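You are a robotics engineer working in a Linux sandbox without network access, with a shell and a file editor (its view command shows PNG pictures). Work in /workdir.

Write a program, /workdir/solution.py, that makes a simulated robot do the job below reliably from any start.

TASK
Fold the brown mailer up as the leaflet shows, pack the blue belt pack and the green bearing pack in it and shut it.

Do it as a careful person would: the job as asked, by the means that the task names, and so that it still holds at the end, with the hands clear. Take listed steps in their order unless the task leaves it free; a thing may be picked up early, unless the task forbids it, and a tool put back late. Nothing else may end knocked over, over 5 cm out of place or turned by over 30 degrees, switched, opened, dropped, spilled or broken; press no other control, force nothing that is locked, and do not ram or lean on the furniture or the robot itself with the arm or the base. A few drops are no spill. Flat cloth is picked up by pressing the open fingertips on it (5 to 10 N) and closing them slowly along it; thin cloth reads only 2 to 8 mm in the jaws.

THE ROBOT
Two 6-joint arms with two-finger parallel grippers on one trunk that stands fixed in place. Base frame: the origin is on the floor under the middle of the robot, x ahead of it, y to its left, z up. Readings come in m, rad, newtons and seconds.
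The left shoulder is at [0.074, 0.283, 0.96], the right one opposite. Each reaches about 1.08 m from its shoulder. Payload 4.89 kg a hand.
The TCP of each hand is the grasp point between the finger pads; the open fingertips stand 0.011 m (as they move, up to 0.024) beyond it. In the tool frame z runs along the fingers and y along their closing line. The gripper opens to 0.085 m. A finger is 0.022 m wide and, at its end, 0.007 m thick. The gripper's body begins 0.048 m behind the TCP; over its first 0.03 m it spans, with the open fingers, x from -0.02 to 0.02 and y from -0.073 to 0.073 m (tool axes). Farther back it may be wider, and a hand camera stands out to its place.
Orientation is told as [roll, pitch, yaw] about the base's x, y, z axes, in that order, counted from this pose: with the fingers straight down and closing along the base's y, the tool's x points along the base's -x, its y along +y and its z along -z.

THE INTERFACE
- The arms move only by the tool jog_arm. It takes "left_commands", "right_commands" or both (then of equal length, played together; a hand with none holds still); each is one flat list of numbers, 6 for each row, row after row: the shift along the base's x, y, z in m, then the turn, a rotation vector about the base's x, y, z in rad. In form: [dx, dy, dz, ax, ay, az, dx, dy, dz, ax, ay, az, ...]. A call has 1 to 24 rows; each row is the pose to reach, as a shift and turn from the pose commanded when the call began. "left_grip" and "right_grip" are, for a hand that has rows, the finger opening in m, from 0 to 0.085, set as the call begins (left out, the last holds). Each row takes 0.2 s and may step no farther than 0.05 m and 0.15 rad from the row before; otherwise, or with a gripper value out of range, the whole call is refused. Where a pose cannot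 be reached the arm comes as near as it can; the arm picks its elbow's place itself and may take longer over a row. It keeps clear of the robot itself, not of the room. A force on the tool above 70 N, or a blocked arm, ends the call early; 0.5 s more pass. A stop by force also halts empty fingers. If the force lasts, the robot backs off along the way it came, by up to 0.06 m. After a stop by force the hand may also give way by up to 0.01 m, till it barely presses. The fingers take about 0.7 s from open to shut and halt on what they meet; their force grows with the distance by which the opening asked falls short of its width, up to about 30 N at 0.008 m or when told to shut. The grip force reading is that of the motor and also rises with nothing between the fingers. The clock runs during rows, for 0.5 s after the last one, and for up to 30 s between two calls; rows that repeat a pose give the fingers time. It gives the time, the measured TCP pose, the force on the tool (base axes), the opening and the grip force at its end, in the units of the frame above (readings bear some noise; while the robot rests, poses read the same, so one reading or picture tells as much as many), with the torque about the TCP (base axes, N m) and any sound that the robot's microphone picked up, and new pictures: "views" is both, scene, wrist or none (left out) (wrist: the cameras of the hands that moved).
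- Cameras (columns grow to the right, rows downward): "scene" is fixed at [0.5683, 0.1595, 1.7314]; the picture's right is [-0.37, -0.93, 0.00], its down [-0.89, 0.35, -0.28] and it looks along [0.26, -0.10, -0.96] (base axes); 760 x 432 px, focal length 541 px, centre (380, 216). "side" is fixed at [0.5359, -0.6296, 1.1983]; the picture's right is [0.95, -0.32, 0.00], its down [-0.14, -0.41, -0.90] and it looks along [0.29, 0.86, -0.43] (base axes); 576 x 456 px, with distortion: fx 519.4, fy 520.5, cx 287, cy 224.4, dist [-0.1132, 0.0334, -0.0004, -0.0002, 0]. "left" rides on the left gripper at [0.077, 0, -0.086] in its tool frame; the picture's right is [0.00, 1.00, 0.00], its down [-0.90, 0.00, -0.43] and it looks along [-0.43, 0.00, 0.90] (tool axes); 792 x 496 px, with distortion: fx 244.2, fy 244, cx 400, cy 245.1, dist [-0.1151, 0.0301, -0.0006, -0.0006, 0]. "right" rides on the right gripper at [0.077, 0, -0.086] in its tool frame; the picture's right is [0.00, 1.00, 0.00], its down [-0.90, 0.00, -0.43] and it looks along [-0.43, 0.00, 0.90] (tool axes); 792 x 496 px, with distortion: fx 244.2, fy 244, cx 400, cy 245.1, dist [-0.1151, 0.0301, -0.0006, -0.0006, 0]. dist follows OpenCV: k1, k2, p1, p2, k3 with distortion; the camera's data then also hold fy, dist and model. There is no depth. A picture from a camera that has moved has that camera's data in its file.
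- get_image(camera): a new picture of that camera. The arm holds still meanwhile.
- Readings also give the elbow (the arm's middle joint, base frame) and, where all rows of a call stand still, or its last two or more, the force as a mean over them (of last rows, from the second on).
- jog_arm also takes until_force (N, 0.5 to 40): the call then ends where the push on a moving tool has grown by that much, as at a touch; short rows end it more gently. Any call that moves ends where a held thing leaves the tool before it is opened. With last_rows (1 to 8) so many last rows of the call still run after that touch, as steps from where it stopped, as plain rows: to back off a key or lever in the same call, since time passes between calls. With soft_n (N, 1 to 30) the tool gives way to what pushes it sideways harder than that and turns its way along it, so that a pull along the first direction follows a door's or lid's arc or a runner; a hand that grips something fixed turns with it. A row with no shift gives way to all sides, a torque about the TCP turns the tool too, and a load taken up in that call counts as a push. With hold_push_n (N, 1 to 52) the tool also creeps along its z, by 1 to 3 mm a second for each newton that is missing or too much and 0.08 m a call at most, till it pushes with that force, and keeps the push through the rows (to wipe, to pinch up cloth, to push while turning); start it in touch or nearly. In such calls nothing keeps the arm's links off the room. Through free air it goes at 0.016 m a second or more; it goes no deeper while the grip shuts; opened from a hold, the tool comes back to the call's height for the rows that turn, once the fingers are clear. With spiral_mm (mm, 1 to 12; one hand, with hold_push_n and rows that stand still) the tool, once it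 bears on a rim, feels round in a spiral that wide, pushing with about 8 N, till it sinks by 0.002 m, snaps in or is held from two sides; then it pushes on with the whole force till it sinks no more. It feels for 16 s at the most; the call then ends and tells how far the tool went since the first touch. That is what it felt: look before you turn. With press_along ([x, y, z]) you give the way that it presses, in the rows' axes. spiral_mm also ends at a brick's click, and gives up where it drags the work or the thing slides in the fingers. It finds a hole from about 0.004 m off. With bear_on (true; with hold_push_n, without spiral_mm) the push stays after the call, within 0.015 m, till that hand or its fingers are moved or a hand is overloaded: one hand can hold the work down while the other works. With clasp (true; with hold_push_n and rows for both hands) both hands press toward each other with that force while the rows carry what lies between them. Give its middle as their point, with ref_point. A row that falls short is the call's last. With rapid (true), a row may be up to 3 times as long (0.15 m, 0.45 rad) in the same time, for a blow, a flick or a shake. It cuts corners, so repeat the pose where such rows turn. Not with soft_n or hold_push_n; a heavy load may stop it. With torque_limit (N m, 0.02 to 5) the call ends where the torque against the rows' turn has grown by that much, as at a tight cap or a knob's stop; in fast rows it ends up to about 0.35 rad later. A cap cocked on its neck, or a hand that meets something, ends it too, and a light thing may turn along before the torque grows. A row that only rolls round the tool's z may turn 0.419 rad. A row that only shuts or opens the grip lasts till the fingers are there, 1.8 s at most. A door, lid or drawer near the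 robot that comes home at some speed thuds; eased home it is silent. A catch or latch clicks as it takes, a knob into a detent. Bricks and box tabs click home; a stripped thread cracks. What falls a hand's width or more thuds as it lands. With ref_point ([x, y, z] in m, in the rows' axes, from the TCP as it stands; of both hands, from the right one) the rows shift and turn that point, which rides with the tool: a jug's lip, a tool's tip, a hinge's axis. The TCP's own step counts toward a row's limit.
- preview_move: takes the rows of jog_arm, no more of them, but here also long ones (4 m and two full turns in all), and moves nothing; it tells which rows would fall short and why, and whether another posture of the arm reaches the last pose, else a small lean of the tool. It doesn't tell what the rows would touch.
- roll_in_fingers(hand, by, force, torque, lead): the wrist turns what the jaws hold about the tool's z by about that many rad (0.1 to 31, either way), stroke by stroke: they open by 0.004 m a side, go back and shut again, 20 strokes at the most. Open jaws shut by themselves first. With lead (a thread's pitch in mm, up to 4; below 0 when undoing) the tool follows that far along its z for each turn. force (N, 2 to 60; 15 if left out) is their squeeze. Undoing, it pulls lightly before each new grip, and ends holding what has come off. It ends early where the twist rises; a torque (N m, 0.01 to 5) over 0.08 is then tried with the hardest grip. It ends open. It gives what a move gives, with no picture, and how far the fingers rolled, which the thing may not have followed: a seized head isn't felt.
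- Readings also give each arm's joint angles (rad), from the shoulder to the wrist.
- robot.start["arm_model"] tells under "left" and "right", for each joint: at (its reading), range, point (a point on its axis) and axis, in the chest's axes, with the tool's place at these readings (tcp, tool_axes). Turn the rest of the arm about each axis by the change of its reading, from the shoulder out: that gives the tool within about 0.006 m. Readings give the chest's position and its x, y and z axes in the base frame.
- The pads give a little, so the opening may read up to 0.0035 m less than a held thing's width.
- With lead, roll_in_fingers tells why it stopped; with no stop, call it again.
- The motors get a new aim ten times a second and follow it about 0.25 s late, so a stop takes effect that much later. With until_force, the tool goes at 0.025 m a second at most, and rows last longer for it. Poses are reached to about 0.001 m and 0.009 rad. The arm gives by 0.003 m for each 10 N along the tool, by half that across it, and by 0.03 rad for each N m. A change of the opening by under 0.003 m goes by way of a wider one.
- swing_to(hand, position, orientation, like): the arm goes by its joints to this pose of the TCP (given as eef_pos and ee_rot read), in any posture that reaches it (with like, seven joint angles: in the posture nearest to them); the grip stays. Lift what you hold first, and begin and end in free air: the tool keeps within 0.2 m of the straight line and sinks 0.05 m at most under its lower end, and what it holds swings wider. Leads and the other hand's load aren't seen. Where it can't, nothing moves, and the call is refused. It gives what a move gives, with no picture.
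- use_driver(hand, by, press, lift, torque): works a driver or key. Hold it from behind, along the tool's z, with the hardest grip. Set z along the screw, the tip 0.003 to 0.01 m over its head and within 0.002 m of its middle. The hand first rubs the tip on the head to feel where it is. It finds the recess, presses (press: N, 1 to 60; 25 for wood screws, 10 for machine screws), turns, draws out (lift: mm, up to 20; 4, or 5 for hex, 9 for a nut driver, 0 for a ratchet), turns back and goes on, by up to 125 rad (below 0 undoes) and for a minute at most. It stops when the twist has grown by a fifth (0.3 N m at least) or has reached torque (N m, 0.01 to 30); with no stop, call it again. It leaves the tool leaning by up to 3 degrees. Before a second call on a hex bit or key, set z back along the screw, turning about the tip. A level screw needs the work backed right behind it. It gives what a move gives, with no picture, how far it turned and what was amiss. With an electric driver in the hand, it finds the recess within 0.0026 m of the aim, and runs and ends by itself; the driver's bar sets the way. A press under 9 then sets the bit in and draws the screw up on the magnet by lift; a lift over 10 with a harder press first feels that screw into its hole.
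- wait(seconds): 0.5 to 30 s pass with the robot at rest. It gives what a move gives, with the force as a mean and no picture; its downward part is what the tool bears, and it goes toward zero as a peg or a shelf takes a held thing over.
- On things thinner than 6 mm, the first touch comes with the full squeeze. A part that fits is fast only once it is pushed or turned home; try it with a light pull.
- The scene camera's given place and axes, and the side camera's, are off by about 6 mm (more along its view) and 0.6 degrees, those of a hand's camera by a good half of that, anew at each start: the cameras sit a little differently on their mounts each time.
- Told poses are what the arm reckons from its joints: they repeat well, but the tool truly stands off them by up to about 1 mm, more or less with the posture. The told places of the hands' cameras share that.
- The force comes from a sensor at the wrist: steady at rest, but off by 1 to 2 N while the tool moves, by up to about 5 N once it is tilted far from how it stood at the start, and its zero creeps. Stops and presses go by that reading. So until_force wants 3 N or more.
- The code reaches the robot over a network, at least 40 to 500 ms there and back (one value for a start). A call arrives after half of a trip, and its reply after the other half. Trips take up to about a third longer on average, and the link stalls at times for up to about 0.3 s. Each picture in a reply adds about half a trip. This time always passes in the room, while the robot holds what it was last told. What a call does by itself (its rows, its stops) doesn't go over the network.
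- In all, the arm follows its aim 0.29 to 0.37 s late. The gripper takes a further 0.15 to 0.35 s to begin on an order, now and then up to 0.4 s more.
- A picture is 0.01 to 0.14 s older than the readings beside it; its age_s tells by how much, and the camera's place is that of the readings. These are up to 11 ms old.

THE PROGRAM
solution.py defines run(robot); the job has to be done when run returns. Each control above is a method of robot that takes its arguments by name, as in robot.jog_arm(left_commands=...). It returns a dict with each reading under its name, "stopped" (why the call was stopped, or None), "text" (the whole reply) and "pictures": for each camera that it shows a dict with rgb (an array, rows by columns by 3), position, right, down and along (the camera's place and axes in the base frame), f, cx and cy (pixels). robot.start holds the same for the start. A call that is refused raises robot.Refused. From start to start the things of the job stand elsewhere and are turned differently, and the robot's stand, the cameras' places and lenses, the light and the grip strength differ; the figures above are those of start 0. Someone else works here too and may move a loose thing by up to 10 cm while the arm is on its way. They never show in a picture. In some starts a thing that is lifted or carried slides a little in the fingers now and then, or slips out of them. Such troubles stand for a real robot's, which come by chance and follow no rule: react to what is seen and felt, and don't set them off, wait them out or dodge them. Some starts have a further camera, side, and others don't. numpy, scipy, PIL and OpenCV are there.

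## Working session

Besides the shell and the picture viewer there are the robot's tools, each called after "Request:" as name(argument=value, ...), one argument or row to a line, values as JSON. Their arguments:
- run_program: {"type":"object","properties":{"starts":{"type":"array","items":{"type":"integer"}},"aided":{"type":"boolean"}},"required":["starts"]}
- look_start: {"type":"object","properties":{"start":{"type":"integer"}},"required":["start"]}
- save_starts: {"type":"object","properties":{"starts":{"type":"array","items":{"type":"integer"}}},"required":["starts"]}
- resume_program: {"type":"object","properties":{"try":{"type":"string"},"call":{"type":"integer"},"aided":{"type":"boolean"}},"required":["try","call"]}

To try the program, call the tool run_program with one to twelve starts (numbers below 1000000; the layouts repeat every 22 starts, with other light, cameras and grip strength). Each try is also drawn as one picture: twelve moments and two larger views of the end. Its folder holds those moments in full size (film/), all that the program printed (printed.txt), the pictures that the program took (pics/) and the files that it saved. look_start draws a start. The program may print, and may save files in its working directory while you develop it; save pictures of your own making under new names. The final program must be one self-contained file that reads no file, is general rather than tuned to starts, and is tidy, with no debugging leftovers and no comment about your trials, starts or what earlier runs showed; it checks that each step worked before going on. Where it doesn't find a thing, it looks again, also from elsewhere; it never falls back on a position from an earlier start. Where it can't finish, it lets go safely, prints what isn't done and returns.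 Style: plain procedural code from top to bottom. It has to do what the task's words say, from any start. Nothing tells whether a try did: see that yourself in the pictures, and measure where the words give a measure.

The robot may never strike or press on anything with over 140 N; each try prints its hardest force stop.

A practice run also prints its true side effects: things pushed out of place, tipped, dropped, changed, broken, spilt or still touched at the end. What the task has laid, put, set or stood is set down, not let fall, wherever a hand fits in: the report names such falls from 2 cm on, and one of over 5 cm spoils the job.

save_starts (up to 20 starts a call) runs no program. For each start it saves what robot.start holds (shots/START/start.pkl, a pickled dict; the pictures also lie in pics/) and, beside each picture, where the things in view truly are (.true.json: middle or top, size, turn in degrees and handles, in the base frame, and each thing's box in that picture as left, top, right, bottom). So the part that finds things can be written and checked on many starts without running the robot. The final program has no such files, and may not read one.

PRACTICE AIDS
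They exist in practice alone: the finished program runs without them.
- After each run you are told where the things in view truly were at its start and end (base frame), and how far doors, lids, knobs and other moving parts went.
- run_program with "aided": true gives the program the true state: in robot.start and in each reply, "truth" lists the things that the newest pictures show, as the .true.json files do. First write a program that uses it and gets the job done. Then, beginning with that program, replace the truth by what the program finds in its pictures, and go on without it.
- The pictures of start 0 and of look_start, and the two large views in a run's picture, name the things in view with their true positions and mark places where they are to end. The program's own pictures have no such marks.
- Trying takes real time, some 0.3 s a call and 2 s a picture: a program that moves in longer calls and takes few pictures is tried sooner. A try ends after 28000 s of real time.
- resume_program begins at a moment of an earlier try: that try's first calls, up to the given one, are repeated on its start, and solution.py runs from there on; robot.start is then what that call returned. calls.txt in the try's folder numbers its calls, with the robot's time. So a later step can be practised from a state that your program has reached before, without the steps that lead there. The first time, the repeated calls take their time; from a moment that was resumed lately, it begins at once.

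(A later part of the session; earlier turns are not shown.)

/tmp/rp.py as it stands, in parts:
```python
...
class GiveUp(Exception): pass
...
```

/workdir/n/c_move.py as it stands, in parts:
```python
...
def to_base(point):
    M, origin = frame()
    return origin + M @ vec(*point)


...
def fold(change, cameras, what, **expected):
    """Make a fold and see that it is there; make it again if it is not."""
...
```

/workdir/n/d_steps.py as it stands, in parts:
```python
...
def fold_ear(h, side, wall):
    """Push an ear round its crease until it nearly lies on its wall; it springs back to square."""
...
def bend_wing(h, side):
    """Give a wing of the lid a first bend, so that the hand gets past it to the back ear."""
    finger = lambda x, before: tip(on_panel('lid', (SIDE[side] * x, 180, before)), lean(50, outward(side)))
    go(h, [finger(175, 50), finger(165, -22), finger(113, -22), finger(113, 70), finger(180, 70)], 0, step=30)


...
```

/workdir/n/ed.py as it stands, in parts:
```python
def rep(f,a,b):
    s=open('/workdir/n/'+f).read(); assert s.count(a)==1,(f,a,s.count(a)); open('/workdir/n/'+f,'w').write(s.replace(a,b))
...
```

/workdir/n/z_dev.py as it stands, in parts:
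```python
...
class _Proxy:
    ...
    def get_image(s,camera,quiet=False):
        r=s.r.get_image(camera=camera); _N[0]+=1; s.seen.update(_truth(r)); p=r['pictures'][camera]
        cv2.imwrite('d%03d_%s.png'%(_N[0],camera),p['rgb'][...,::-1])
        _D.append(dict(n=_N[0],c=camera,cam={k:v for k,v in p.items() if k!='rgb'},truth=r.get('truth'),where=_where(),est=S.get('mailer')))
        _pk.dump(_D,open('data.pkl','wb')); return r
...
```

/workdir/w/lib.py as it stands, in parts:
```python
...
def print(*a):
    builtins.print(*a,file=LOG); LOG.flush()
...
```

```bash
cd /workdir; cat n/d_steps.py | head -420
```

```text
# ---------------------------------------------------------------- finding the blank

def find_blank():
    """Find the flat blank roughly, with any camera, from higher up if need be."""
    for attempt in range(3):
        for camera in ('scene',) + HANDS:
            shot, = take(camera)
            q = spot_blank(shot)
            if q is None or not learn_card(shot, q):
                continue
            q, agree, _ = fit_mailer([shot], q, {'x': 20, 'y': 20, 'yaw': 10, 'z': 20}, (16, 10, 6, 4, 3))
            if agree > 0.7:
                S['mailer'] = q
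                return shot
        both(lambda h: (vec(450 + 100 * attempt, -SIDE[h] * (450 - 250 * attempt), 1080), DOWN))
    raise GiveUp('the flat mailer was not found')


def calibrate(shots, height_slack):
    """Find how the hand cameras sit on their mounts, and with that where the blank lies."""
    slack = {(h, i): 3 if i < 3 else 0.35 for h in HANDS for i in range(6)}
    guess = {**S['mailer'], **dict.fromkeys(slack, 0.0)}
    return fit_mailer(shots, guess, {**slack, 'x': 20, 'y': 20, 'yaw': 3, 'z': height_slack})[:2]


def survey():
    """Look at the blank from several sides; find the table's edge and the packs."""
    for _ in range(3):
        first, shots = find_blank(), []
        q = S['mailer']
        for swing in (55, -55):
            both(lambda h: (vec(q['x'] - 70, q['y'] - SIDE[h] * 150, q['z'] + 195), rz(SIDE[h] * swing) @ DOWN), 0)
            shots += take(*HANDS)
        for shot in shots:
            learn_card(shot, q)
        S['mailer'], agree = calibrate(shots, 20)
        edge = find_edge(shots, S['mailer'])
        if agree > 0.7 and edge:
            break
    else:
        raise GiveUp('the mailer and the edge of its table could not be made out')
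    if not -135 < wrap(edge[0]) < 45:
        raise GiveUp('the table stands where the arms cannot fold at its edge')
    S['survey'], S['edge'] = (shots, S['mailer']), edge
    for name in PACKS:
        S[name] = find_pack(shots + [first], S['mailer'], name, to_base((0, 100, 0)), 450)


def corner(h, end, gap, z):
    """A shut finger in the corner behind (end 1) or before (end -1) a side panel of the flat blank."""
    s, toward = (-SIDE[h], -170 if h == 'left' else -90) if sideways() else (SIDE[h], -90)
    pose = lambda tilt, z: tip((s * (141 + gap), end * (56 + gap), z), lean(tilt, toward), offset=(11 * end, 7 * s, 0))
    tilt = next((t for t in range(10, 40, 3) if reach_to_spare(h, pose(t, 110)) > 20), 40)
    return pose(tilt if end > 0 or toward < -90 else 0, z)


def reach_corners(end, gap=5):
    """Bring the fingers down just over two corners, following the blank if it is moved meanwhile."""
    low = False
    for _ in range(8):
        before = S['mailer']
        both(lambda h: corner(h, end, gap, 14 if low else 110), 0)
        look()
        still = np.hypot(S['mailer']['x'] - before['x'], S['mailer']['y'] - before['y']) < (5 if low else 12)
        if low and still:
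            return
        if low:
            both(lambda h: here(h, (0, 0, 96)))
            look()
        low = still
    raise GiveUp('the mailer does not lie still')


def feel_table():
    """Touch the table beside the blank, and correct the cameras and the hands by its true height."""
    for gap, allowed in ((5, 1.8), (10, 3.5), (10, 3.5)):
        reach_corners(1, gap)
        heights = {}
        for h in HANDS:
            go(h, corner(h, 1, gap, -12), until_force=3, pause=0)
            p, R = measured(h)
            heights[h] = p[2] + tip_depth(0) * R[2, 2] - 11 * abs(R[2, 0]) - 7 * abs(R[2, 1]) + 0.4
        if abs(heights['left'] - heights['right']) < allowed:
            break
    else:
        raise GiveUp('the fingers did not get down beside the mailer')
    table, now = np.mean(list(heights.values())), S['mailer']
    for h in HANDS:
        S['sag'][h] = heights[h] - table
        S['aim'][h] = S['aim'][h][0] - vec(0, 0, S['sag'][h]), S['aim'][h][1]
    shots, surveyed = S.pop('survey')
    S['mailer'] = {**surveyed, 'z': table}
    q, _ = calibrate(shots, 0.01)
    S['edge'] = find_edge(shots, q) or S['edge']
    S['mailer'] = {**q, **{k: now[k] + q[k] - surveyed[k] for k in ('x', 'y', 'yaw')}}


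def drag_blank(end):
    """With the fingers in two corners, bring the blank square to the table's edge, its front wall over it."""
    goal = STATIONS['walls'] if sideways() else (np.clip(station()[0], -150, -100), INSET, 0)
    poses = [{h: corner(h, end, 0, 0.2) for h in HANDS} for _ in glide(goal)]
    both(lambda h: [pose[h] for pose in poses], step=12)
    both(lambda h: [corner(h, end, 3, 2), corner(h, end, 3, 100)])
    look()


def bring_to_edge():
    """Have the blank lie with its front over the table's edge, where a finger can get under it."""
    for _ in range(4):
        _, inset, skew = station()
        if abs(inset - INSET) < 4 and abs(skew) < 2:
            return
        end = 1 if inset + 2.6 * abs(skew) > INSET + 2 else -1
        if tip_of('left')[2] > 10:
            reach_corners(end)
            both(lambda h: corner(h, end, 5, 0.2), until_force=8)
        drag_blank(end)
    raise GiveUp("the mailer could not be brought to the table's edge")


# ---------------------------------------------------------------- walls and ears

def raise_back_wall():
    """Tip the blank over the table's edge, slip a finger under the lid and swing the back wall up. True if felt."""
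    tilt, roll = (53, 28) if sideways() else (63, 0)
    under = lambda swing=0: lean(tilt, 180 - swing, -swing) @ rz(roll)
    slip_in = lambda x: [tip((-150, 175, 42), under()), tip((x, 175, 14), under())]
    holder = lambda x, y, z: tip((x, y, z), lean(52, -90), 60, (11, 0, 0))

    def arc(a):
        swing, gap = np.interp(a, [30, 90], [0, 20]), np.interp(a, [10, 60, 140], [12, 9, 10])
        return tip((-72, 56.5 + 118 * cos(a) + gap * sin(a), 1.5 + 118 * sin(a) - gap * cos(a)), under(swing))

    go('right', [holder(0, -100, 70), holder(0, -100, 25)], 60, pause=0)
    go('left', tip((-175, 175, 67), under()), pause=0)
    go('right', holder(0, -100, -24), step=8)
    go('left', slip_in(-110 if sideways() else -72), step=20, pause=0)
    go('right', holder(0, -100, 10), step=8, pause=0)
    go('right', [holder(0, -100, 55), holder(-10, -8, 55), holder(-10, -8, 20)], pause=0)
    bear_down('right', 28)
    if sideways():    # the steeper hand would wedge a loose blank aside, so it goes the rest of the way only now
        go('left', slip_in(-72)[1], step=25, pause=0)
    go('left', [arc(a) for a in range(20, 131, 10)])
    unloaded = vec(*S['reply']['left_force'])
    go('left', [arc(a) for a in (135, 140, 143, 146)], pause=2)
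    felt = np.linalg.norm(S['reply']['left_force'] - unloaded) > 10
    go('left', [arc(a) for a in range(130, 49, -10)] + [tip((-190, 135, 100), under(20)), home('left')])
    ease_off('right', 64)
    go('right', [holder(-10, -8, 50), holder(0, -130, 80), holder(150, -150, 100)])
    return felt


def base_holder(side, x, y, z):
    return tip((SIDE[side] * x, y, z), lean(7 * sideways(), 90), 40)


def hold_base(h, side):
    """Hold the base down with two fingers, toward one side of it."""
    go(h, [base_holder(h, 200, 5, 130)] + [base_holder(side, 32, *p) for p in ((5, 110), (17, 50), (17, 14))], 40)
    bear_down(h, 25)


def free_base(h, side):
    ease_off(h, 44)
    go(h, [base_holder(side, 32, 10, 50), base_holder(side, 32, 5, 110), home(h)], 0)


def raise_front_wall(side):
    """From under the overhang, swing the front wall up and well past upright, so that it stays."""
    s = SIDE[side]
    finger = lambda x, y, z: tip((s * x, y, z), lean(45, -90))

    def arc(a):
        r, gap = np.interp(a, [0, 90], [50, 42]), np.interp(a, [0, 45, 90, 135, 180], [15, 13, 9, 2, 9])
        return finger(62, -56.5 - r * cos(a) - gap * sin(a), 1.5 + r * sin(a) - gap * cos(a))

    go('right', [finger(150 * s, -150, 100), finger(62, -150, 40), finger(62, -150, -22), finger(62, -112, -22)], 0)
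    go('right', [arc(a) for a in range(10, 161, 10)])
    go('right', [arc(a) for a in range(165, 186, 5)], until_force=12, pause=0)
    away = [finger(62, -120, 60), finger(90, -120, 110), tip((s * 190, -30, 130), lean(20, outward(side)))]
    go('right', [arc(a) for a in range(165, 59, -15)] + away)


def fold_ear(h, side, wall):
    """Push an ear round its crease until it nearly lies on its wall; it springs back to square."""
    s, end, tilt = SIDE[side], (1 if wall == 'back' else -1), S['mailer'][wall]
    up, inward, out = vec(0, end * cos(tilt), sin(tilt)), vec(0, -end * sin(tilt), cos(tilt)), vec(s, 0, 0)
    crease = vec(s * 90, end * 56.5, 1.5) + 24 * up

    def point(a, gap=10):
        return crease + 36 * (cos(a) * out + sin(a) * inward) + gap * (sin(a) * out - cos(a) * inward)

    def hand(a):
        pitch = np.interp(a, [30, 120], [-end * (95 - tilt), 12 * (end > 0)])
        return rx(pitch) @ lean(np.interp(a, [30, 110], [45, 25]), outward(side))

    behind = point(0, 28)
    go(h, [tip((s * 180, behind[1], 110), hand(0)), tip((s * 175, behind[1], 50), hand(0)), tip(behind, hand(0))], 0)
    go(h, [tip(point(a), hand(a)) for a in np.linspace(0, 160, 12)])
    away = [tip((s * 150, end * 45, 45), hand(60)), tip((s * 180, end * 45, 110), hand(60))]
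    go(h, [tip(point(a), hand(a)) for a in np.linspace(145, 60, 6)] + away)


def bend_wing(h, side):
    """Give a wing of the lid a first bend, so that the hand gets past it to the back ear."""
    finger = lambda x, before: tip(on_panel('lid', (SIDE[side] * x, 180, before)), lean(50, outward(side)))
    go(h, [finger(175, 50), finger(165, -22), finger(113, -22), finger(113, 70), finger(180, 70)], 0, step=30)


def fold_ears(h, side):
    fold(lambda: fold_ear(h, side, 'front'), [h], f'the {side} front ear', **{side + ' front ear': 83})
    if S['mailer'][side + ' wing'] < 12:
        bend_wing(h, side)
    fold(lambda: fold_ear(h, side, 'back'), [h], f'the {side} back ear', **{side + ' back ear': 83, side + ' wing': 47})


def lift_side(h, side):
    """From under the overhang, crease a side panel so that it stands off the table."""
    s = SIDE[side]
    finger = lambda x, y, z: tip((s * x, y, z), lean(50, -90))

    def arc(a):
        gap = np.interp(a, [0, 90], [13, 8])
        return finger(93.3 + 95 * cos(a) + gap * sin(a), np.interp(a, [0, 15], [-46, -40]),
                      1.5 + 95 * sin(a) - gap * cos(a))

    def lift():
        go(h, [finger(190, -90, 100), finger(188, -80, -25), finger(188, -47, -25)], 0)
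        go(h, [arc(a) for a in range(0, 81, 10)])
        away = [shifted(arc(20), (0, -45, 0)), shifted(arc(20), (s * 40, -45, 90))]
        go(h, [arc(a) for a in range(70, 19, -10)] + away + [tip((s * 220, -20, 135), lean(15, -90))])

    fold(lift, [h], f'the {side} side', **{side + ' outer': 35})


def turn_mailer(goal):
    """Pinch the front wall and turn the mailer by it to a station."""
    for _ in range(3):
        R = lean(90 - S['mailer']['front'], -90, -180)
        jaws = lambda above: tip(on_panel('front', (32, -90 - above, 1.5)), R)
        go('right', aside())
        go('left', [shifted(jaws(80), (-100, 20, 20)), jaws(80), jaws(0)], 30)
        set_grip('left', 0)
        if opening_of('left') > 1.5:
            move_box('left', goal)
        set_grip('left', 30)
        go('left', [jaws(80), shifted(jaws(80), (-100, 20, 20)), home('left')])
        go('right', home('right'))
        look()
        if abs(station()[2] - goal[2]) < 6:
            return
    raise GiveUp('the mailer could not be turned')


def right_walls(h):
    """Push the long walls back up, which the folding of their ears has bent outward."""
    for end in (1, -1):
        finger = lambda x, y, z: tip((SIDE[h] * x, end * y, z), rx(-end * 20) @ lean(45, outward(h)))
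        go(h, [finger(180, 100, 110), finger(150, 100, 50), finger(76, 100, 42)], 0, pause=0)
        go(h, finger(76, 66, 42), step=12)
        go(h, [finger(76, 100, 42), finger(150, 100, 50), finger(180, 100, 110)], pause=0)
    go(h, home(h))


# ---------------------------------------------------------------- rolling the sides

def hold_ears(h):
    """Pinch the tips of two ears and draw them down, which sets both long walls upright."""
    jaws = lambda x, y, z: tip((SIDE[h] * x, y, z), lean(35, -90))
    for y in (11.5, 14.5, 8.5, 11.5):
        go(h, [jaws(150, -40, 120), jaws(94, -20, 80), jaws(93, y, 27)], 26)
        go(h, jaws(91, y, 27), 0, pause=3)
        for depth in (0, -3, -6):    # the ears have to slide in the jaws, and may stick half way
            go(h, jaws(91, y - 1, depth), step=5, until_force=36)
            if tip_of(h)[2] < 14:
                break
        _, y, z = tip_of(h)
        go(h, jaws(91, y - 1, z - 1), step=4)
        if z < 14 and opening_of(h) > 1.5:
            S['mailer'] = {**S['mailer'], 'front': 90.0, 'back': 88.0}
            look(OTHER[h])
            if min(S['mailer']['front'], S['mailer']['back']) > 82:
                return
        free_ears(h)
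        S['mailer'] = {**S['mailer'], 'front': 80.0, 'back': 72.0}
        look()
    raise GiveUp('the long walls could not be set upright')


def free_ears(h):
    go(h, [here(h, (0, 0, 2)), here(h, (0, -25, 60)), here(h, (SIDE[h] * 70, -40, 110)), home(h)], 24)


def lean_lid_back(h):
    """Bend the lid back, out of the way of the inner walls and the packs."""
    s, R = SIDE[h], lean(30, -90)
    arc = lambda a: tip((s * 30, 56.5 + 80 * sin(a) - 6 * cos(a), 59.5 + 80 * cos(a) + 6 * sin(a)), R)
    go(h, [tip((s * 150, 0, 170), R), tip((s * 30, 0, 150), R), arc(-10)] + [arc(a) for a in range(0, 101, 10)], 0)
    go(h, [arc(a) for a in range(95, 9, -15)] + [tip((s * 150, 0, 170), R), home(h)])


def inner_wall_point(bend, r):
    """A point r along the inner wall when that is bent so far from the outer wall, and the wall's normal."""
    top = min(0.62 * bend, 45 + 0.25 * bend)
    crease = vec(93.3 - 6.8 * sin(top), 59.5 + 6.8 * cos(top))
    return crease + r * vec(-sin(bend), cos(bend)), vec(cos(bend), sin(bend))


def wrap_side(h):
    """One open finger raises a side and rolls its inner wall over; then the jaws close on both walls."""
    s = SIDE[h]
    hand = lambda tilt: lean(tilt, outward(h)) @ ry(-15)
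    finger = lambda x, z, tilt=48, opening=59: tip((s * x, -4, z), hand(tilt), opening, (0, s * (opening / 2 + 3), -1))
    arc = lambda a: (93.3 + 99 * cos(a) + 4.5 * sin(a), 1.5 + 99 * sin(a) - 4.5 * cos(a))
    go(h, [finger(*p, 48, 30) for p in ((245, 120), (232, 42), (205, 42), arc(30), arc(45))], 30, pause=0)
    path = [finger(*arc(a)) for a in range(50, 91, 10)]
    for bend in range(10, 91, 10):
        point, normal = inner_wall_point(bend, np.interp(bend, [20, 50, 80, 90], [32, 22, 22, 30]))
        path.append(finger(*(point + 4.5 * normal), np.interp(bend, [60, 90], [48, 42])))
    go(h, path, 59)
    for bend in (100, 120, 135, 150, 165):
        point, normal = inner_wall_point(bend, np.interp(bend, [120, 150], [36, 48]))
        inner, outer = point + 1.5 * normal, vec(95.3, np.interp(bend, [120, 150], [24, 11]))
        span, middle = outer - inner, (outer + inner) / 2
        width = np.linalg.norm(span)
        pose = tip((s * middle[0], -4, middle[1]), hand(np.degrees(np.arctan2(-span[1], span[0]))), width)
        go(h, pose, pause=0)
        if np.linalg.norm(S['reply'][h + '_force']) > 25:
            raise GiveUp(f'the {h} inner wall is caught on its way down')
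        go(h, pose, width, pause=2)
    jaws = lambda z, tilt=0: tip((s * 89.5, -4, z), hand(tilt))
    for z in (15, 9, 9):
        go(h, jaws(z), 0, step=3, pause=3)
        for rocking in (jaws(z + 4), jaws(z + 2, 10), jaws(z + 2, -6), jaws(z + 2)):
            if opening_of(h) > 14:
                go(h, rocking, step=3, pause=2)
        if 6 < opening_of(h) < 14:
            return
        set_grip(h, 24)
        go(h, jaws(9))
    raise GiveUp(f'the {h} side did not roll over')


def latch_side(h, ear_hand=None):
    """With the jaws still round the roll, press it down with the palm until its tabs click home."""
    jaws = lambda y, z, tilt: tip((SIDE[h] * 89.5, y, z), lean(tilt, -90))
    set_grip(h, 13)
    go(h, [jaws(12, 27, 30), jaws(34, 34, 48)], step=8)
    go(h, jaws(34, 14, 48), until_force=8, pause=0)
    set_grip(h, 7)
    press(h, 25)
    if ear_hand:
        set_grip(ear_hand, 24)
    for attempt in range(4):
        if attempt:
            press(h, 12, 13)
            press(h, 6, 0)
            press(h, 6, 7.5)
        press(h, 45 if attempt < 2 else 52, pause=8)
        if S['clicks']:
            press(h, 8, 0)
            return
    raise GiveUp(f'the tabs of the {h} side did not click home')


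def roll_side(h, ear_hand=None):
    S['clicks'] = 0
    wrap_side(h)
    latch_side(h, ear_hand)
    square = ('outer', 'top', 'inner', 'front ear', 'back ear')
    S['mailer'] = {**S['mailer'], **{f'{h} {name}': 90.0 for name in square}, 'front': 88.0, 'back': 86.0}


def release_roll(h):
    ease_off(h, 34, (0, -6, 14))
    go(h, [here(h, (0, -35, 50)), here(h, (SIDE[h] * 90, -45, 105)), home(h)])


def slide_onto_table():
    """Slide the box, by its left roll, fully onto the table and midway between the packs."""
    sides = [to_mailer(S[name][1])[0] for name in PACKS if S[name]]
    middle = np.clip(np.mean(sides), -60, 60) if len(sides) == 2 else 0
    along, _, skew = station()
    move_box('left', (np.clip(along + middle, -165, -80), 68, skew), hold_push_n=2, press_along=[0, 0, -1])


# ---------------------------------------------------------------- packing

def seek_pack(name):
    """Where a pack lies now: looked for where it was, then all round, then from elsewhere."""
    views = [(0, 135), (120, 170), (-40, 220)]
    for attempt, (y, z) in enumerate(views):
        if attempt:
            poses = {h: tip((SIDE[h] * 230, y, z), lean(25, -90)) for h in HANDS}
            move({**poses, 'right': tip((0, y - 390, z), lean(camera=0))} if table_beside() else poses)
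        shots = take(*HANDS)
        found = S[name] and find_pack(shots, S['mailer'], name, S[name][1], 190)
        found = found or find_pack(shots + take('scene'), S['mailer'], name, by_edge(station()[0], 190), 450)
        if found:
            S[name] = found
            if attempt:
                both(home)
            return
    raise GiveUp(f'the {name} pack was not found')


def pack_place(name):
    """Middle of a pack and the azimuth of its length, in the mailer's frame."""
    _, place, yaw = S[name]
    return to_mailer(place) * [1, 1, 0], wrap(yaw - S['mailer']['yaw'], 180)


def in_box(name):
    x, y, _ = pack_place(name)[0]
    return abs(x) < 85 and abs(y) < 55


def before_box(name):
    return pack_place(name)[0][1] < -110
```

```bash
cd /workdir; sed -n 420,840p n/d_steps.py
```

```text
    return pack_place(name)[0][1] < -110


def grip_pose(grip, middle, azimuth, height):
    """The hand's pose on a pack that lies so, with the pack's underside at this height."""
    camera = azimuth + grip['camera']
    point = middle + rz(camera) @ vec(grip['shift'], 0, height + grip['low'] + 11 * sin(grip['tilt']))
    return tip(point, lean(grip['tilt'], camera, camera), grip['width'])


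def grips_on(name, h, camera, tilt):
    """The ways to use one lean of a hand on a pack, each with its cost.

    A 'stow' grip suits the box, after a 'shift' the pack is gripped anew, and a 'pull' only draws it from behind.
    The blue pack is stowed by its upper half, or the hand's knuckles would wedge between the long walls.
    """
    across = camera % 180 == 0
    depth, width = PACKS[name] if across else PACKS[name][::-1]
    grip = {'hand': h, 'camera': camera, 'tilt': tilt, 'use': 'shift', 'shift': 0, 'low': 3.5, 'width': width,
            'open': min(85, width + (12 if in_box(name) else 22)), 'azimuth': pack_place(name)[1]}
    apart = min(width - 16, 50)
    grips = [(120 + tilt, {**grip, 'use': 'pull', 'shift': -depth / 2 - 19 - tilt / 4, 'width': apart, 'open': apart})]
    if width < 80 and tilt < 45:
        grips += [(30 + tilt + width / 9, grip)] + [(44 + tilt, {**grip, 'shift': depth / 2 - 14})] * across
    if across == (name == 'blue') and not tilt:
        grips.append((0, {**grip, 'use': 'stow', 'low': 8 if across else 3.5}))
    return grips


def choose_grip(name):
    """The plainest grip on a pack that an arm can reach and that keeps the hand off the mailer."""
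    middle, azimuth = pack_place(name)
    choices = []
    for h in ['left'] if table_beside() and not before_box(name) else HANDS:
        detour = 100 * (SIDE[h] * middle[0] < -60 and not before_box(name)) - SIDE[h] * middle[0] / 99
        for camera in range(-270, 91, 90):
            for tilt in (0, 15, 25, 33, 41, 50) if -205 < azimuth + camera < (40 if table_beside() else 25) else ():
                choices += [(cost + detour, grip) for cost, grip in grips_on(name, h, camera, tilt)]
    choices = [grip for _, grip in sorted(choices, key=lambda c: c[0])]
    for margin in (25, 0):
        for grip in choices:
            poses = [over_pack(grip, name, 0)] + ([pulled(grip, name)] if grip['use'] == 'pull' else [])
            if (all(suits_arm(grip['hand'], pose, margin) for pose in poses)
                    and all(clearance(p, grip['open']) > 3 for p in poses + [over_pack(grip, name, 2 * margin)])):
                return grip
    if in_box(name):
        return choices[0]
    raise GiveUp(f'the {name} pack lies where no hand can take it')


def held_place(name, grip):
    """Like pack_place, but with the azimuth counted from the end that the grip was chosen for."""
    middle, azimuth = pack_place(name)
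    return middle, grip['azimuth'] + wrap(azimuth - grip['azimuth'], 180)


def over_pack(grip, name, back):
    p, R = grip_pose(grip, *held_place(name, grip), 3 * in_box(name))
    return p - back * R[:, 2], R


def pulled(grip, name):
    """Where the hand is when it has drawn the pack nearer."""
    way = held_place(name, grip)[1] + grip['camera']
    return shifted(over_pack(grip, name, 0), (85 * cos(way), 85 * sin(way), 0))


def spot_from_above(name, grip, span):
    """Look at a pack from the hand over it. True if it lies about where it was thought to, and within reach."""
    _, place, yaw = S[name]
    S[name] = find_pack(take(grip['hand']), S['mailer'], name, place, span)
    return (S[name] and np.linalg.norm(S[name][1] - place) < 25 and abs(wrap(S[name][2] - yaw, 180)) < 12
            and reach_to_spare(grip['hand'], over_pack(grip, name, 0)) > 6)


def pick_up(name):
    """Come down on a pack, looking at it on the way, and grip it. Gives the grip, or None for a new try."""
    grip = choose_grip(name)
    h = grip['hand']
    back = next((d for d in (110, 85, 60) if reach_to_spare(h, over_pack(grip, name, d)) > 5), 40)
    hover = over_pack(grip, name, back)
    x, y, _ = to_mailer(hover[0])
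    if before_box(name):
        by_way_of = SIDE[h] * 100, -150, 160
    else:
        by_way_of = (-205, min(y, 200), 210) if table_beside() else (SIDE[h] * max(abs(x), 230), min(y, 120), 150)
    way = [] if in_box(name) else [(to_base(by_way_of), hover[1])]
    if table_beside() and h == 'right':
        go('left', shifted(home('left'), (40, 0, 200)))
    go(h, way + [hover], 85)
    if spot_from_above(name, grip, 170):
        go(h, over_pack(grip, name, 32 + 30 * in_box(name)), grip['open'])
        if spot_from_above(name, grip, 130) and go(h, [over_pack(grip, name, d) for d in (20, 0)], until_force=9):
            if grip['use'] == 'pull':
                go(h, pulled(grip, name), step=15)
                go(h, here(h, (0, 0, 45)), pause=0)
                S[name] = find_pack(take(h), S['mailer'], name, S[name][1], 170)
            else:
                set_grip(h, 0)
                if holding(grip):
                    return grip
        go(h, [here(h), here(h), here(h, (0, 0, 70))], grip['open'], pause=0)
    move({h: way + [home(h)], OTHER[h]: [here(OTHER[h])] * len(way) + [home(OTHER[h])]})
    return None


def holding(grip):
    return -6 < opening_of(grip['hand']) - grip['width'] < 3


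def carry(name, grip):
    """Set the pack down in the box or, if the grip does not allow that, beside it for a new grip."""
    h, s, stowing = grip['hand'], SIDE[grip['hand']], grip['use'] == 'stow'
    middle, azimuth = held_place(name, grip)
    camera = azimuth + grip['camera']
    gate = (-20, -190) if before_box(name) else (s * (205 if table_beside() else 225), 25)
    if stowing:
        camera = -90 if name == 'green' else 0 if camera > -90 else -180
    elif table_beside() and middle[1] > 60:
        gate = (-200, 265)
    else:
        camera = np.clip(camera, -130, -50)
    at = lambda x, y, z, a=camera - grip['camera']: grip_pose(grip, vec(x, y, 0), a, z)
    x, y, z = (*gate, -3) if not stowing else (0, -1.5, 4.5) if name == 'blue' else (0, -20, 0)
    if in_box(name):
        path = [at(*middle[:2], 22, azimuth)] + ([] if stowing else [at(0, 0, 75), at(x, y, 75)])
    elif before_box(name):
        path = [at(*middle[:2], 10, azimuth), at(*gate, 10)]
        if stowing:
            path += [at(x, -150, 10), at(x, -145, 75), at(x, y, 75)]
    else:
        wide = (s * max(s * middle[0], s * gate[0]), min(middle[1], 200))
        if gate[1] > 200:
            wide = (min(middle[0] + 50, gate[0]), gate[1])
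        path = [at(*middle[:2], 10, azimuth), at(*wide, 10, azimuth), at(*gate, 10)]
        if stowing:
            path += [at(s * 185, y, 10), at(s * 175, y, 75), at(x, y, 75)]
    if go(h, path + [at(x, y, 22 if stowing else 10)], carrying=True) and holding(grip):
        go(h, at(x, y, z), until_force=4, pause=0, carrying=True)
        if name == 'green' and stowing and tip_of(h)[2] > 16:
            go(h, [at(x, y, 22), at(x, y - 7, 22), at(x, y - 7, z)], until_force=4, pause=0, carrying=True)
    S[name] = (0, to_base((*tip_of(h)[:2], 16)), S['mailer']['yaw'] + camera - grip['camera'])
    go(h, here(h, (0, 0, 0.5)), grip['width'] + (5 if name == 'blue' else 8), pause=3)
    x, y, z = tip_of(h)
    go(h, [here(h, (0, 0, 30)), tip((x, y, max(z + 30, 120)), lean(camera=camera))], pause=0)
    both(home)


def push_blue_back():
    """With two fingers, which also set it straight, push the blue pack back to make room for the green one."""
    (x, y, _), azimuth = pack_place('blue')
    fingers = lambda y, z: tip((np.clip(x, -20, 20), y, z), lean(), 36)
    start = max(y - 40 - 30 * abs(sin(azimuth)), -41)
    go('left', [fingers(-20, 120), fingers(start, 70), fingers(start, 28)], 36)
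    if go('left', fingers(start, 9), until_force=6, pause=0):
        go('left', fingers(-6, 9), step=12)
    go('left', [here('left', (0, -4, 1)), fingers(-16, 110), home('left')])


def lies_right(name):
    (x, y, _), azimuth = pack_place(name)
    length, width = PACKS[name]
    half_x = (length * cos(azimuth) + width * abs(sin(azimuth))) / 2
    half_y = (length * abs(sin(azimuth)) + width * cos(azimuth)) / 2
    return abs(x) + half_x < 78 and (y - half_y > 2 if name == 'blue' else y - half_y > -48 and y + half_y < 12)


def stow(name):
    for _ in range(10):
        if S[name] is None:
            seek_pack(name)
        (x, y, _), azimuth = pack_place(name)
        if in_box(name) and lies_right(name):
            return
        if name == 'blue' and abs(x) < 22 and 25 * abs(sin(azimuth)) - 7 < y < 55 and abs(azimuth) < 25:
            push_blue_back()
        else:
            grip = pick_up(name)
            if grip is None:
                continue
            carry(name, grip)
        look()
        seek_pack(name)
    raise GiveUp(f'the {name} pack could not be laid in the box')


# ---------------------------------------------------------------- shutting

def on_lid(angle, along, before=0, x=0):
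    """A point so far along the lid and before its inner face; the angle counts from upright."""
    return vec(x, 56.5 - along * sin(angle) - before * cos(angle), 59.5 + along * cos(angle) - before * sin(angle))


def lid_angle():
    return S['mailer']['back'] + S['mailer']['lid'] - 90


def hold_box(y):
    """The right hand holds the box down by its right roll."""
    finger = lambda x, z: tip((x, y, z), lean(20, 0, 0), offset=(-11, 0, 0))
    go('right', [finger(150, 120), finger(88, 85), finger(88, 70)], 0)
    bear_down('right', 18)


def free_box():
    ease_off('right')
    go('right', [here('right', (60, 0, 50)), home('right')])


def on_flap(lid, tilt, along):
    """The left jaws on the flap, their tips so far along it from its crease."""
    return tip(on_lid(lid, 109.5) + along * vec(0, -sin(tilt), cos(tilt)), rx(tilt) @ lean(camera=-180))


def take_lid():
    """Raise the lid with open jaws astride its flap, and pinch it."""
    def astride(lid, tilt, depth, gap=0):
        point = on_lid(lid, 161) - depth * vec(0, -sin(tilt), cos(tilt)) - (28.5 - gap) * vec(0, cos(tilt), sin(tilt))
        return tip(point, rx(tilt) @ lean(camera=-180), 60)

    start = min(lid_angle(), -10)
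    tilt = lambda lid: np.interp(lid, [-50, -10], [15, 0])
    approach = [astride(start, tilt(start), depth, 14) for depth in (-40, -25, 20)]
    go('left', [shifted(approach[0], (-120, -60, 10))] + approach[1:], 60)
    go('left', [astride(a, tilt(a), np.interp(a, [-45, -5], [20, 44])) for a in np.linspace(start, 0, 7)])
    go('left', on_flap(0, 0, -12), 24, step=12)
    set_grip('left', 0)
    if not 1.5 < opening_of('left') < 7:
        raise GiveUp('the lid was not caught')


def crease_wings():
    """While the left hand holds the lid, the right one wipes each wing flat; it springs back to square."""
    sweep = ((135, 8), (125, 16), (112, 28), (90, 34), (70, 34), (56, 26), (50, 16))
    ease_off('right')
    go('right', [here('right', (50, -20, 40)), tip((150, -40, 135), lean(65, -90))], pause=0)
    for s in (1, -1):
        finger = lambda x, before: tip(on_lid(0, 74, before, s * x), lean(65, -90), offset=(-11, 0, 0))
        go('right', [finger(145, 75), finger(145, 7)], pause=0)
        go('right', [finger(*p) for p in sweep], step=10)
        go('right', finger(48, 3), until_force=5, pause=0)
        go('right', [finger(50, 25), finger(56, 45), finger(56, 75)], step=15, pause=0)
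    go('right', [tip((150, -40, 135), lean(65, -90)), home('right')])


def crease_flap():
    """Bend the flap far over, then bring the lid forward so that it stays near upright."""
    set_grip('left', 12)
    go('left', on_flap(0, 0, 4), pause=0)
    set_grip('left', 0)
    go('left', [on_flap(a, np.interp(a, [-62, 0], [58, 0]), 4) for a in range(-8, -63, -6)])
    go('left', [on_flap(a, np.interp(a, [-56, 0, 16], [58, 62, 70]), 4) for a in range(-56, 17, 8)])
    go('left', [on_flap(a, 64, 4) for a in (6, -4)], pause=0)
    set_grip('left', 40)
    go('left', [on_flap(-4, 64, 80), tip((-110, -60, 220), rx(30) @ lean(camera=-180)), home('left')])


def shut_lid():
    """One open finger brings the lid down while the other turns the flap in behind the front wall."""
    R = lean(camera=-180)
    rear = lambda y, z: tip((-20, y - 35, z), R, 70)
    behind = lambda lid, below, give=0: rear(*on_lid(lid, 109.5 - below, -1.5)[1:] - vec(0, give))
    start = lid_angle()
    _, y, z = on_lid(start, 109.5)
    go('left', [tip((-170, 30, 225), R), rear(y + 14, max(z + 52, 200)), rear(y + 14, z - 22)], 85)
    go('left', [behind(a, 22) for a in np.linspace(start, 58, 8)], 78)
    go('left', here('left'), 70, pause=2)
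    go('left', [behind(58, 50), behind(58, 76)], step=8)
    go('left', [behind(*p) for p in ((62, 76), (66, 74, 1.5), (72, 70, 3), (77, 67, 3.5), (80, 66, 3.5))], step=4)
    go('left', [behind(83, 56, 2), behind(88, 50)], step=5)
    go('left', rear(-2, 50), until_force=14, pause=0)
    go('left', [rear(-2, 130), tip((-170, -10, 200), R), home('left')])


# ---------------------------------------------------------------- the job

def fold_walls():
    side = 'left' if sideways() else 'right'
    for _ in range(3):
        bring_to_edge()
        if raise_back_wall() and look('left', back=72, left_wing=18):
            break
        look()
    else:
        raise GiveUp('the back wall would not fold')
    hold_base('left', OTHER[side])
    fold(lambda: raise_front_wall(side), ['right'], 'the front wall', front=80)


def fold_all_ears():
    """Fold the four ears in and lift the left side. A mailer that lies sideways is turned on the way."""
    if sideways():
        fold_ears('right', 'left')
        lift_side('right', 'left')
        go('right', home('right'))
        free_base('left', 'right')
        look()
        turn_mailer(STATIONS['right ears'])
        h = 'right'
    else:
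        fold_ears('right', 'right')
        free_base('left', 'left')
        look()
        h = 'left'
    hold_base(OTHER[h], OTHER[h])
    fold_ears(h, h)
    if h == 'left':
        lift_side(h, h)
    right_walls(h)
    free_base(OTHER[h], OTHER[h])
    look(front=80, back=72)


def prepare_sides():
    if table_beside():
        turn_mailer(STATIONS['left roll'])
    hold_ears('right')
    fold(lambda: lean_lid_back('left'), ['left'], 'the lid', lid=-52)


def roll_left():
    roll_side('left', 'right')
    free_ears('right')
    if table_beside():
        move_box('left', STATIONS['right roll'], hold_push_n=2, press_along=[0, 0, -1])
        press('left', 8)
        go('right', home('right'))
    look('right')


def roll_right():
    lift_side('right', 'right')
    roll_side('right')
    press('left', 50, 7.5, pause=8)
    press('left', 8, 0)
    release_roll('right')
    if not table_beside():
        slide_onto_table()
    release_roll('left')
    look()


def pack_both():
    for name in PACKS:
        stow(name)


def crease_lid():
    hold_box(-42)
    take_lid()
    crease_wings()
    hold_box(-30)
    crease_flap()
    free_box()
    S['mailer'] = {**S['mailer'], 'back': 90.0, 'lid': -5.0, 'flap': 58.0, 'left wing': 90.0, 'right wing': 90.0}
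    look()
    if any(stands_out(S['shots'], S['mailer'], h + ' wing') for h in HANDS):
        raise GiveUp('a wing of the lid would not fold')


def is_shut():
    """Whether the lid is down, with neither its wings nor its flap left outside."""
    S['mailer'] = {**S['mailer'], 'back': 88.0, 'lid': 44.0, 'flap': 55.0}
    if not look(lid=92, flap=90) or lid_angle() < 85:
        return False
    for name in ('left wing', 'right wing', 'flap'):
        if stands_out(S['shots'], S['mailer'], name):
            raise GiveUp(f"the lid's {name} is outside")
    return True


def shut():
    for _ in range(3):
        hold_box(-15)
        shut_lid()
        free_box()
        if is_shut():
            return
    raise GiveUp('the lid would not stay shut')


def let_go():
    """Open the hands and take them up and away."""
    for h in HANDS:
        try:
            S['aim'][h] = measured(h)
            go(h, (S['aim'][h][0] + vec(0, 0, 2), S['aim'][h][1]), min(85, opening_of(h) + 20), pause=3)
            p, R = measured(h)
            S['aim'][h] = p, R
            go(h, [(p - 50 * R[:, 2], R), (p - 50 * R[:, 2] + vec(-20, 0, 70), R)], until_force=15)
        except (GiveUp, S['robot'].Refused):
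            print(f'The {h} hand could not be drawn back.')


def run(robot):
    S.update(robot=robot, reply=robot.start, clicks=0, sag=dict.fromkeys(HANDS, 0.0))
    S['aim'] = {h: measured(h) for h in HANDS}
    undone = 'folded, packed or shut'
    try:
        survey()
        feel_table()
        fold_walls()
        fold_all_ears()
        prepare_sides()
        roll_left()
        roll_right()
        undone = 'packed or shut'
        pack_both()
        undone = 'shut'
        crease_lid()
        shut()
        print('The mailer is folded, packed and shut.')
    except (GiveUp, robot.Refused) as trouble:
        let_go()
        print(f'The mailer is not {undone}: {trouble}.')
```

```bash
cd /workdir; cat n/a_base.py; cat n/z_dev.py; cat mk; ls runs 2>/dev/null | tail -20; ls
```

```text
"""Fold a roll-end mailer, pack two packs in it and shut it.

Lengths are in mm and angles in degrees. Most places are given in the mailer's
frame: origin on the table under the middle of its base, x to the right as seen
from its front, y toward the lid, z up.
"""
import re

import cv2
import numpy as np
from scipy.spatial.transform import Rotation

HANDS = ('left', 'right')
SIDE = {'left': -1, 'right': 1}
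OTHER = {'left': 'right', 'right': 'left'}
SHOULDER = {'left': np.array([60.0, 420, 960]), 'right': np.array([60.0, -420, 960])}
TABLE = 740.0    # a first guess at the table's height, which is then measured
INSET = 32.0     # the middle of the base lies this far behind the table's edge while it is folded
# On a table beside the robot no one place suits both arms for all folds. The mailer goes from station to
# station, each given as the way along the table's edge, the way behind it and the turn from it.
STATIONS = {'walls': (720, INSET, 0), 'right ears': (620, 100, -75), 'left roll': (750, 80, -31),
            'right roll': (615, 98, -90)}
DOWN = np.diag([-1.0, 1.0, -1.0])

# What the steps share: the robot, its last reply, the hands' aims, the model of the mailer, the places of the packs.
S = {}


class GiveUp(Exception):
    """A step did not work and cannot be made good."""


# ---------------------------------------------------------------- geometry

def vec(*a):
    return np.array(a, float)


def unit(v):
    v = np.asarray(v, float)
    return v / np.linalg.norm(v)


def sin(a):
    return np.sin(np.radians(a))


def cos(a):
    return np.cos(np.radians(a))


def turn(rotvec):
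    return cv2.Rodrigues(np.radians(np.asarray(rotvec, float)))[0]


def rx(a):
    return turn([a, 0, 0])


def ry(a):
    return turn([0, a, 0])


def rz(a):
    return turn([0, 0, a])


def rotvec_of(R):
    return Rotation.from_matrix(R).as_rotvec(degrees=True)


def wrap(a, period=360):
    return (a + period / 2) % period - period / 2


# ======== DEV LAYER ========
import inspect as _insp, pickle as _pk, time as _tm, base64 as _b64
_L=open('log.txt','w'); _D=[]; _T={}; _N=[0]
_NM={'front wall':'front','back wall':'back','lid':'lid','tuck flap':'flap'}
for _h in HANDS: _NM.update({_h+' outer wall':_h+' outer',_h+' wall top':_h+' top',_h+' inner wall':_h+' inner',_h+' front ear':_h+' front ear',_h+' back ear':_h+' back ear',_h+' lid wing':_h+' wing'})
_SH={v:(''.join(w[0] for w in v.split()) if ' ' in v else v) for v in _NM.values()}
def _log(*a): print(*a,file=_L); _L.flush()
_SKIP={'play','move','go','both','<lambda>','jog_arm','get_image','take','<listcomp>','set_grip','_w','fold','_look','_where','_fp'}
def _where():
    f=[x for x in _insp.stack(0)[1:] if x.function not in _SKIP]
    return f[0].function if f[0].function not in('press','bear_down','ease_off') else f[0].function[:4]+'/'+[x.function for x in f if x.function not in('press','bear_down','ease_off')][0]
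def _truth(r):
    T={t['name']:t for t in r.get('truth') or []}; _T.update(T); return T
def _tq(T):
    if 'brown mailer' not in T: return None
    m=T['brown mailer']; a=m['yaw']; A=[(0,0)]; B=[m['centre'][:2]]
    for k,p in {'left outer wall':(-93.3,0),'right outer wall':(93.3,0),'front wall':(0,-56.5),'back wall':(0,56.5)}.items():
        if 'brown mailer '+k in T: A.append(p); B.append(T['brown mailer '+k]['pivot'][:2])
    A=vec(*A); B=1000*vec(*B)
    if len(A)>2:
        a0=A-A.mean(0); b0=B-B.mean(0); a=float(np.clip(np.degrees(np.arctan2((a0[:,0]*b0[:,1]-a0[:,1]*b0[:,0]).sum(),(a0*b0).sum())),a-.5,a+.5))
    return (B-A@rz(a)[:2,:2].T).mean(0),a,m['tilt']
def _tline(T,est=False):
    s=''; t=_tq(T)
    if t and 'mailer' in S: s+='off(%.1f %.1f %.1f t%d)'%(*to_mailer(vec(*t[0],740))[:2],wrap(t[1]-S['mailer']['yaw']),t[2])
    for k,v in _NM.items():
        if 'brown mailer '+k in T:
            a=T['brown mailer '+k]['now']; e=S['mailer'][v] if est else a
            if abs(e-a)>5 or v in('front','back') or abs(a)>3 and not (80<a<95 and (v.endswith(('ear','outer')) or est)): s+=' %s=%.0f'%(_SH[v],a)+('(%.0f)'%e if abs(e-a)>2.5 else '')
    return s
class _Proxy:
    def __init__(s,r): s.r=r; s.start=r.start; s.Refused=r.Refused; s.seen={}
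    def get_image(s,camera,quiet=False):
        r=s.r.get_image(camera=camera); _N[0]+=1; s.seen.update(_truth(r)); p=r['pictures'][camera]
        cv2.imwrite('d%03d_%s.png'%(_N[0],camera),p['rgb'][...,::-1])
        _D.append(dict(n=_N[0],c=camera,cam={k:v for k,v in p.items() if k!='rgb'},truth=r.get('truth'),where=_where(),est=S.get('mailer')))
        _pk.dump(_D,open('data.pkl','wb')); return r
    def jog_arm(s,**k):
        r=s.r.jog_arm(**k); _N[0]+=1; old=S['reply']; S['reply']=r; w=_where(); s.seen={}
        t='#%d %.0fs %s'%(_N[0],r['time_s'],w); hs=[h for h in HANDS if h+'_commands' in k]
        for h in hs: t+=' %s(%.1f %.1f %.1f) F(%.0f %.0f %.0f) w%.1f/%.0f'%(h[0].upper(),*tip_of(h),*(frame()[0].T@vec(*r[h+'_force'])),opening_of(h),r[h+'_grip_force']) if 'mailer' in S else ''
        x=[l for l in r['text'].split('\n') if not l.startswith(('left_','right_','time_s','chest','stops so far','left joints','right joints'))]
        t+=' '+' | '.join('TOUCH' if 'by as much as was asked' in l else l[:260] for l in x)
        if w in WATCH and _AID:
            s.get_image(hs[0]); t+='  >#%d '%_N[0]+_tline(s.seen)
        _log(t); return r
_fm0=fit_mailer; _AG=[]
def fit_mailer(*a,**k):
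    r=_fm0(*a,**k); _AG.append(r); return r
_look0=look
def _look(*a,**k):
    try: ok=_look0(*a,**k)
    finally: _D[-1]['fit']=S['mailer']; _pk.dump(_D,open('data.pkl','wb'))
    _log('   LOOK #%d %s ok=%d a=%.2f (%.0f %.0f %.1f)'%(_N[0],_where(),ok,([r[1] for r in _AG if r[0] is S['mailer']] or [0])[-1],S['mailer']['x'],S['mailer']['y'],S['mailer']['yaw']),_tline(S['robot'].seen,True) if _AID else ' '.join('%s=%.0f'%(_SH[k],S['mailer'][k]) for k in _SH if abs(S['mailer'][k])>4 and (' ' not in k or not 80<S['mailer'][k]<96))); return ok
look=_look
_fp0=find_pack
def _fp(shots,q,name,*a):
    f=_fp0(shots,q,name,*a); t=[v for k,v in _T.items() if k.startswith(name+' b')]
    _log('   PACK',name,len(shots),f and '%.2f (%.0f %.0f) %.0f'%(f[0],*to_mailer(f[1])[:2],wrap(f[2]-S['mailer']['yaw'],180)),t and 'true (%.0f %.0f %.0f) %.0f'%(*to_mailer(1000*vec(*t[0]['centre'])),wrap(t[0]['yaw']-S['mailer']['yaw'],180))); return f
find_pack=_fp
_cg0=choose_grip
def choose_grip(name):
    g=_cg0(name); _log('   GRIP',g and list(g.values())); return g
_STEPS=[l.strip()[:-2] for l in _insp.getsource(run).split('\n') if l.startswith(' '*8) and l.strip().endswith('()') and 'let_go' not in l] if 0 else STEPNAMES
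def _wrapstep(name):
    f=globals()[name]
    def _w():
        global RESUME
        if RESUME:
            if RESUME[0]!=name: return
            S.update(_pk.loads(_b64.b64decode(RESUME[2]))); _N[0]=RESUME[1]; RESUME=None
        st=_b64.b64encode(_pk.dumps({k:v for k,v in S.items() if k not in('robot','shots','survey','reply')}|{'reply':{k:v for k,v in S['reply'].items() if k not in('pictures','truth')}})).decode()
        open('states.txt','a').write('%s %d %s\n'%(name,_N[0],st)); _log('== %s call %d'%(name,_N[0]),'edge %.1f %.1f %.1f'%station() if 'edge' in S else '')
        if name==STOP: raise SystemExit
        f()
    globals()[name]=_w
for _n in _STEPS: _wrapstep(_n)
_run0=run; _lg0=let_go
def let_go():
    import sys; _log('GIVE UP',repr(sys.exc_info()[1]))
    for c in('scene','left','right'): S['robot'].get_image(c)
    _log(_tline(S['robot'].seen)); _lg0()
def run(robot):
    global _AID
    _AID='truth' in robot.start or RESUME is not None and AIDED
    try: _run0(_Proxy(robot))
    except SystemExit: pass
    except Exception:
        import traceback; _log(traceback.format_exc())
    _log('END cpu %.0f'%_tm.process_time())
#!/usr/bin/env python3
# mk [final] [watch=a,b] [stop=step] [resume=run:step]
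import sys,re,os,subprocess
os.chdir('/workdir'); o=dict(a.split('=') if '=' in a else (a,1) for a in sys.argv[1:])
s=''.join(open('n/'+f).read() for f in('a_base.py','b_see.py','c_move.py','d_steps.py'))
if 'final' not in o:
    steps=re.findall(r'^        (\w+)\(\)$',s[s.index('def run('):],re.M); steps.remove('let_go'); res=None
    if 'resume' in o:
        r,st=o['resume'].split(':'); l=[l.split() for l in open('runs/%s/states.txt'%r) if l.split()[0]==st][0]; res=(st,int(l[1]),l[2]); print('resume',r,'call',l[1])
    s+=(open(o['x']).read() if 'x' in o else '')+'\nSTEPNAMES=%r\nWATCH=%r\nSTOP=%r\nRESUME=%r\nAIDED=True\n'%(steps,o.get('watch','').split(','),o.get('stop'),res)+open('n/z_dev.py').read()
open('solution.py','w').write(s); subprocess.run('python3 -m py_compile solution.py; python3 w/chk.py solution.py',shell=True)
061_start149
062_start149
063_start149
064_start149
065_start160
065_start161
065_start162
065_start163
065_start164
065_start165
065_start166
065_start167
065_start168
065_start169
065_start170
065_start171
066_start163
066_start170
066_start171
067_start171
__pycache__
bak
lg
mk
n
pics
runs
shots
solution.py
start0
w
```

```bash
cd /workdir; tail -32 runs/065_start163/calls.txt | cut -c1-220; cat solution.py; cat runs/065_start163/printed.txt
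python3 - <<'E'
import glob,re,numpy as np
out=[]
for f in sorted(glob.glob('runs/0[4-6]*/log.txt')):
    prev=None
    for l in open(f):
        m=re.search(r'LOOK #\d+ (\S+) ok=(\d) a=([\d.]+) \((-?\d+) (-?\d+) (-?[\d.]+)\)',l)
        if m:
            cur=np.array([float(m[4]),float(m[5]),float(m[6])])
            if m[1]=='fold_ears' and prev is not None:
                d=cur-prev; out.append((np.hypot(d[0],d[1]),abs(d[2]),f))
            prev=cur
a=np.array([o[:2] for o in out]); print(len(a)); 
for p in (50,75,90,95,98,99,100): print(p,np.percentile(a,p,axis=0))
print([ (round(o[0],1),round(o[1],1),o[2][5:18]) for o in out if o[0]+1.8*o[1]>6])
E
```

```text
122 280.5 s jog_arm
123 281.6 s jog_arm
124 283.7 s jog_arm
125 284.7 s jog_arm
126 286.5 s jog_arm
127 287.6 s jog_arm
128 289.6 s jog_arm
129 290.7 s jog_arm
130 292.4 s jog_arm
131 294.6 s jog_arm
132 296.7 s jog_arm
133 298.4 s jog_arm
134 300.4 s jog_arm
135 302.4 s jog_arm
136 305.4 s jog_arm
137 308.1 s jog_arm
138 310.1 s jog_arm
139 312.3 s jog_arm
140 314.4 s jog_arm
141 317.0 s jog_arm
142 319.1 s jog_arm
143 321.6 s jog_arm
144 323.6 s jog_arm
145 326.2 s jog_arm
146 328.3 s jog_arm
147 330.7 s jog_arm
148 332.8 s jog_arm
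149 335.4 s jog_arm
150 337.1 s jog_arm
151 343.0 s jog_arm
152 344.6 s jog_arm
153 350.6 s jog_arm
def run(robot):
    s = robot.start
    print(s['text'])
    print([(t['name'], t['centre']) for t in s.get('truth') or [] if 'pack' in t['name']])
    r = robot.get_image(camera='left')
    print([(t['name'], t['centre']) for t in r.get('truth') or [] if 'pack' in t['name']])
The mailer is not folded, packed or shut: the tabs of the left side did not click home.
301
50 [1.  0.2]
75 [2.  0.3]
90 [2.23606798 0.5       ]
95 [3.16227766 0.7       ]
98 [4.12310563 1.2       ]
99 [4.24264069 2.1       ]
100 [7.  2.6]
[(np.float64(4.1), np.float64(2.6), '041_start0/lo'), (np.float64(3.2), np.float64(2.0), '041_start3/lo'), (np.float64(2.2), np.float64(2.3), '041_start8/lo'), (np.float64(6.1), np.float64(2.1), '042_start7/lo'), (np.float64(7.0), np.float64(2.3), '051_start100/'), (np.float64(4.0), np.float64(1.3), '055_start141/')]
```

```bash
cd /workdir; cp -r n bak/n_ctx15a
python3 - <<'E'
exec(open('/workdir/n/ed.py').read())
rep('d_steps.py','''def fold_ears(h, side):
    fold(lambda: fold_ear(h, side, 'front'), [h], f'the {side} front ear', **{side + ' front ear': 83})
    if S['mailer'][side + ' wing'] < 12:
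        bend_wing(h, side)
    fold(lambda: fold_ear(h, side, 'back'), [h], f'the {side} back ear', **{side + ' back ear': 83, side + ' wing': 47})
''','''def set_ear(h, side, wall, **also):
    """Fold an ear, and again if the mailer gave way meanwhile: the ear has then not gone round far enough."""
    crease = lambda: to_base((SIDE[side] * 90, 56.5 if wall == 'back' else -56.5, 0))
    for _ in range(3):
        before = crease()
        fold(lambda: fold_ear(h, side, wall), [h], f'the {side} {wall} ear', **{f'{side} {wall} ear': 83}, **also)
        if np.linalg.norm(crease() - before) < 5:
            return
    raise GiveUp(f'the mailer slides away while the {side} {wall} ear is folded')


def fold_ears(h, side):
    set_ear(h, side, 'front')
    if S['mailer'][side + ' wing'] < 12:
        bend_wing(h, side)
    set_ear(h, side, 'back', **{side + ' wing': 47})
''')
E
cat n/ed.py
cat > solution.py <<'E'
import numpy as np, cv2
def run(robot):
    def tr(tag):
        T={}
        for c in ('left','right','scene'):
            r=robot.get_image(camera=c)
            cv2.imwrite('p_%s_%s.png'%(tag,c),r['pictures'][c]['rgb'][...,::-1])
            T.update({t['name']:t for t in r.get('truth') or []})
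        print(tag,' '.join('%s=%.0f'%(k[13:],t['now']) for k,t in T.items() if k.startswith('brown mailer ') and 'now' in t))
        m=T.get('brown mailer'); print('  ',m and (m['centre'],m['yaw'],m['tilt']))
        for k in ('left outer wall','left wall top','left inner wall','front wall','back wall','left front ear','left back ear'):
            t=T.get('brown mailer '+k)
            if t: print('    ',k,t.get('pivot'),t.get('centre'))
        return m
    s=robot.start
    print(s['text'])
    m=tr('a')
    print(robot.start['left_eef_pos'],robot.start['left_ee_rot'])
E
```

```text
def rep(f,a,b):
    s=open('/workdir/n/'+f).read(); assert s.count(a)==1,(f,a,s.count(a)); open('/workdir/n/'+f,'w').write(s.replace(a,b))
def fn(f,name,new):
    import re
    s=open('/workdir/n/'+f).read(); m=re.search(r'^def %s\(.*?(?=^\n\n(?:def |# ---|[A-Z_]+ =)|\Z)'%name,s,re.S|re.M); assert m,name
    open('/workdir/n/'+f,'w').write(s[:m.start()]+new.strip('\n')+'\n'+s[m.end():])
```

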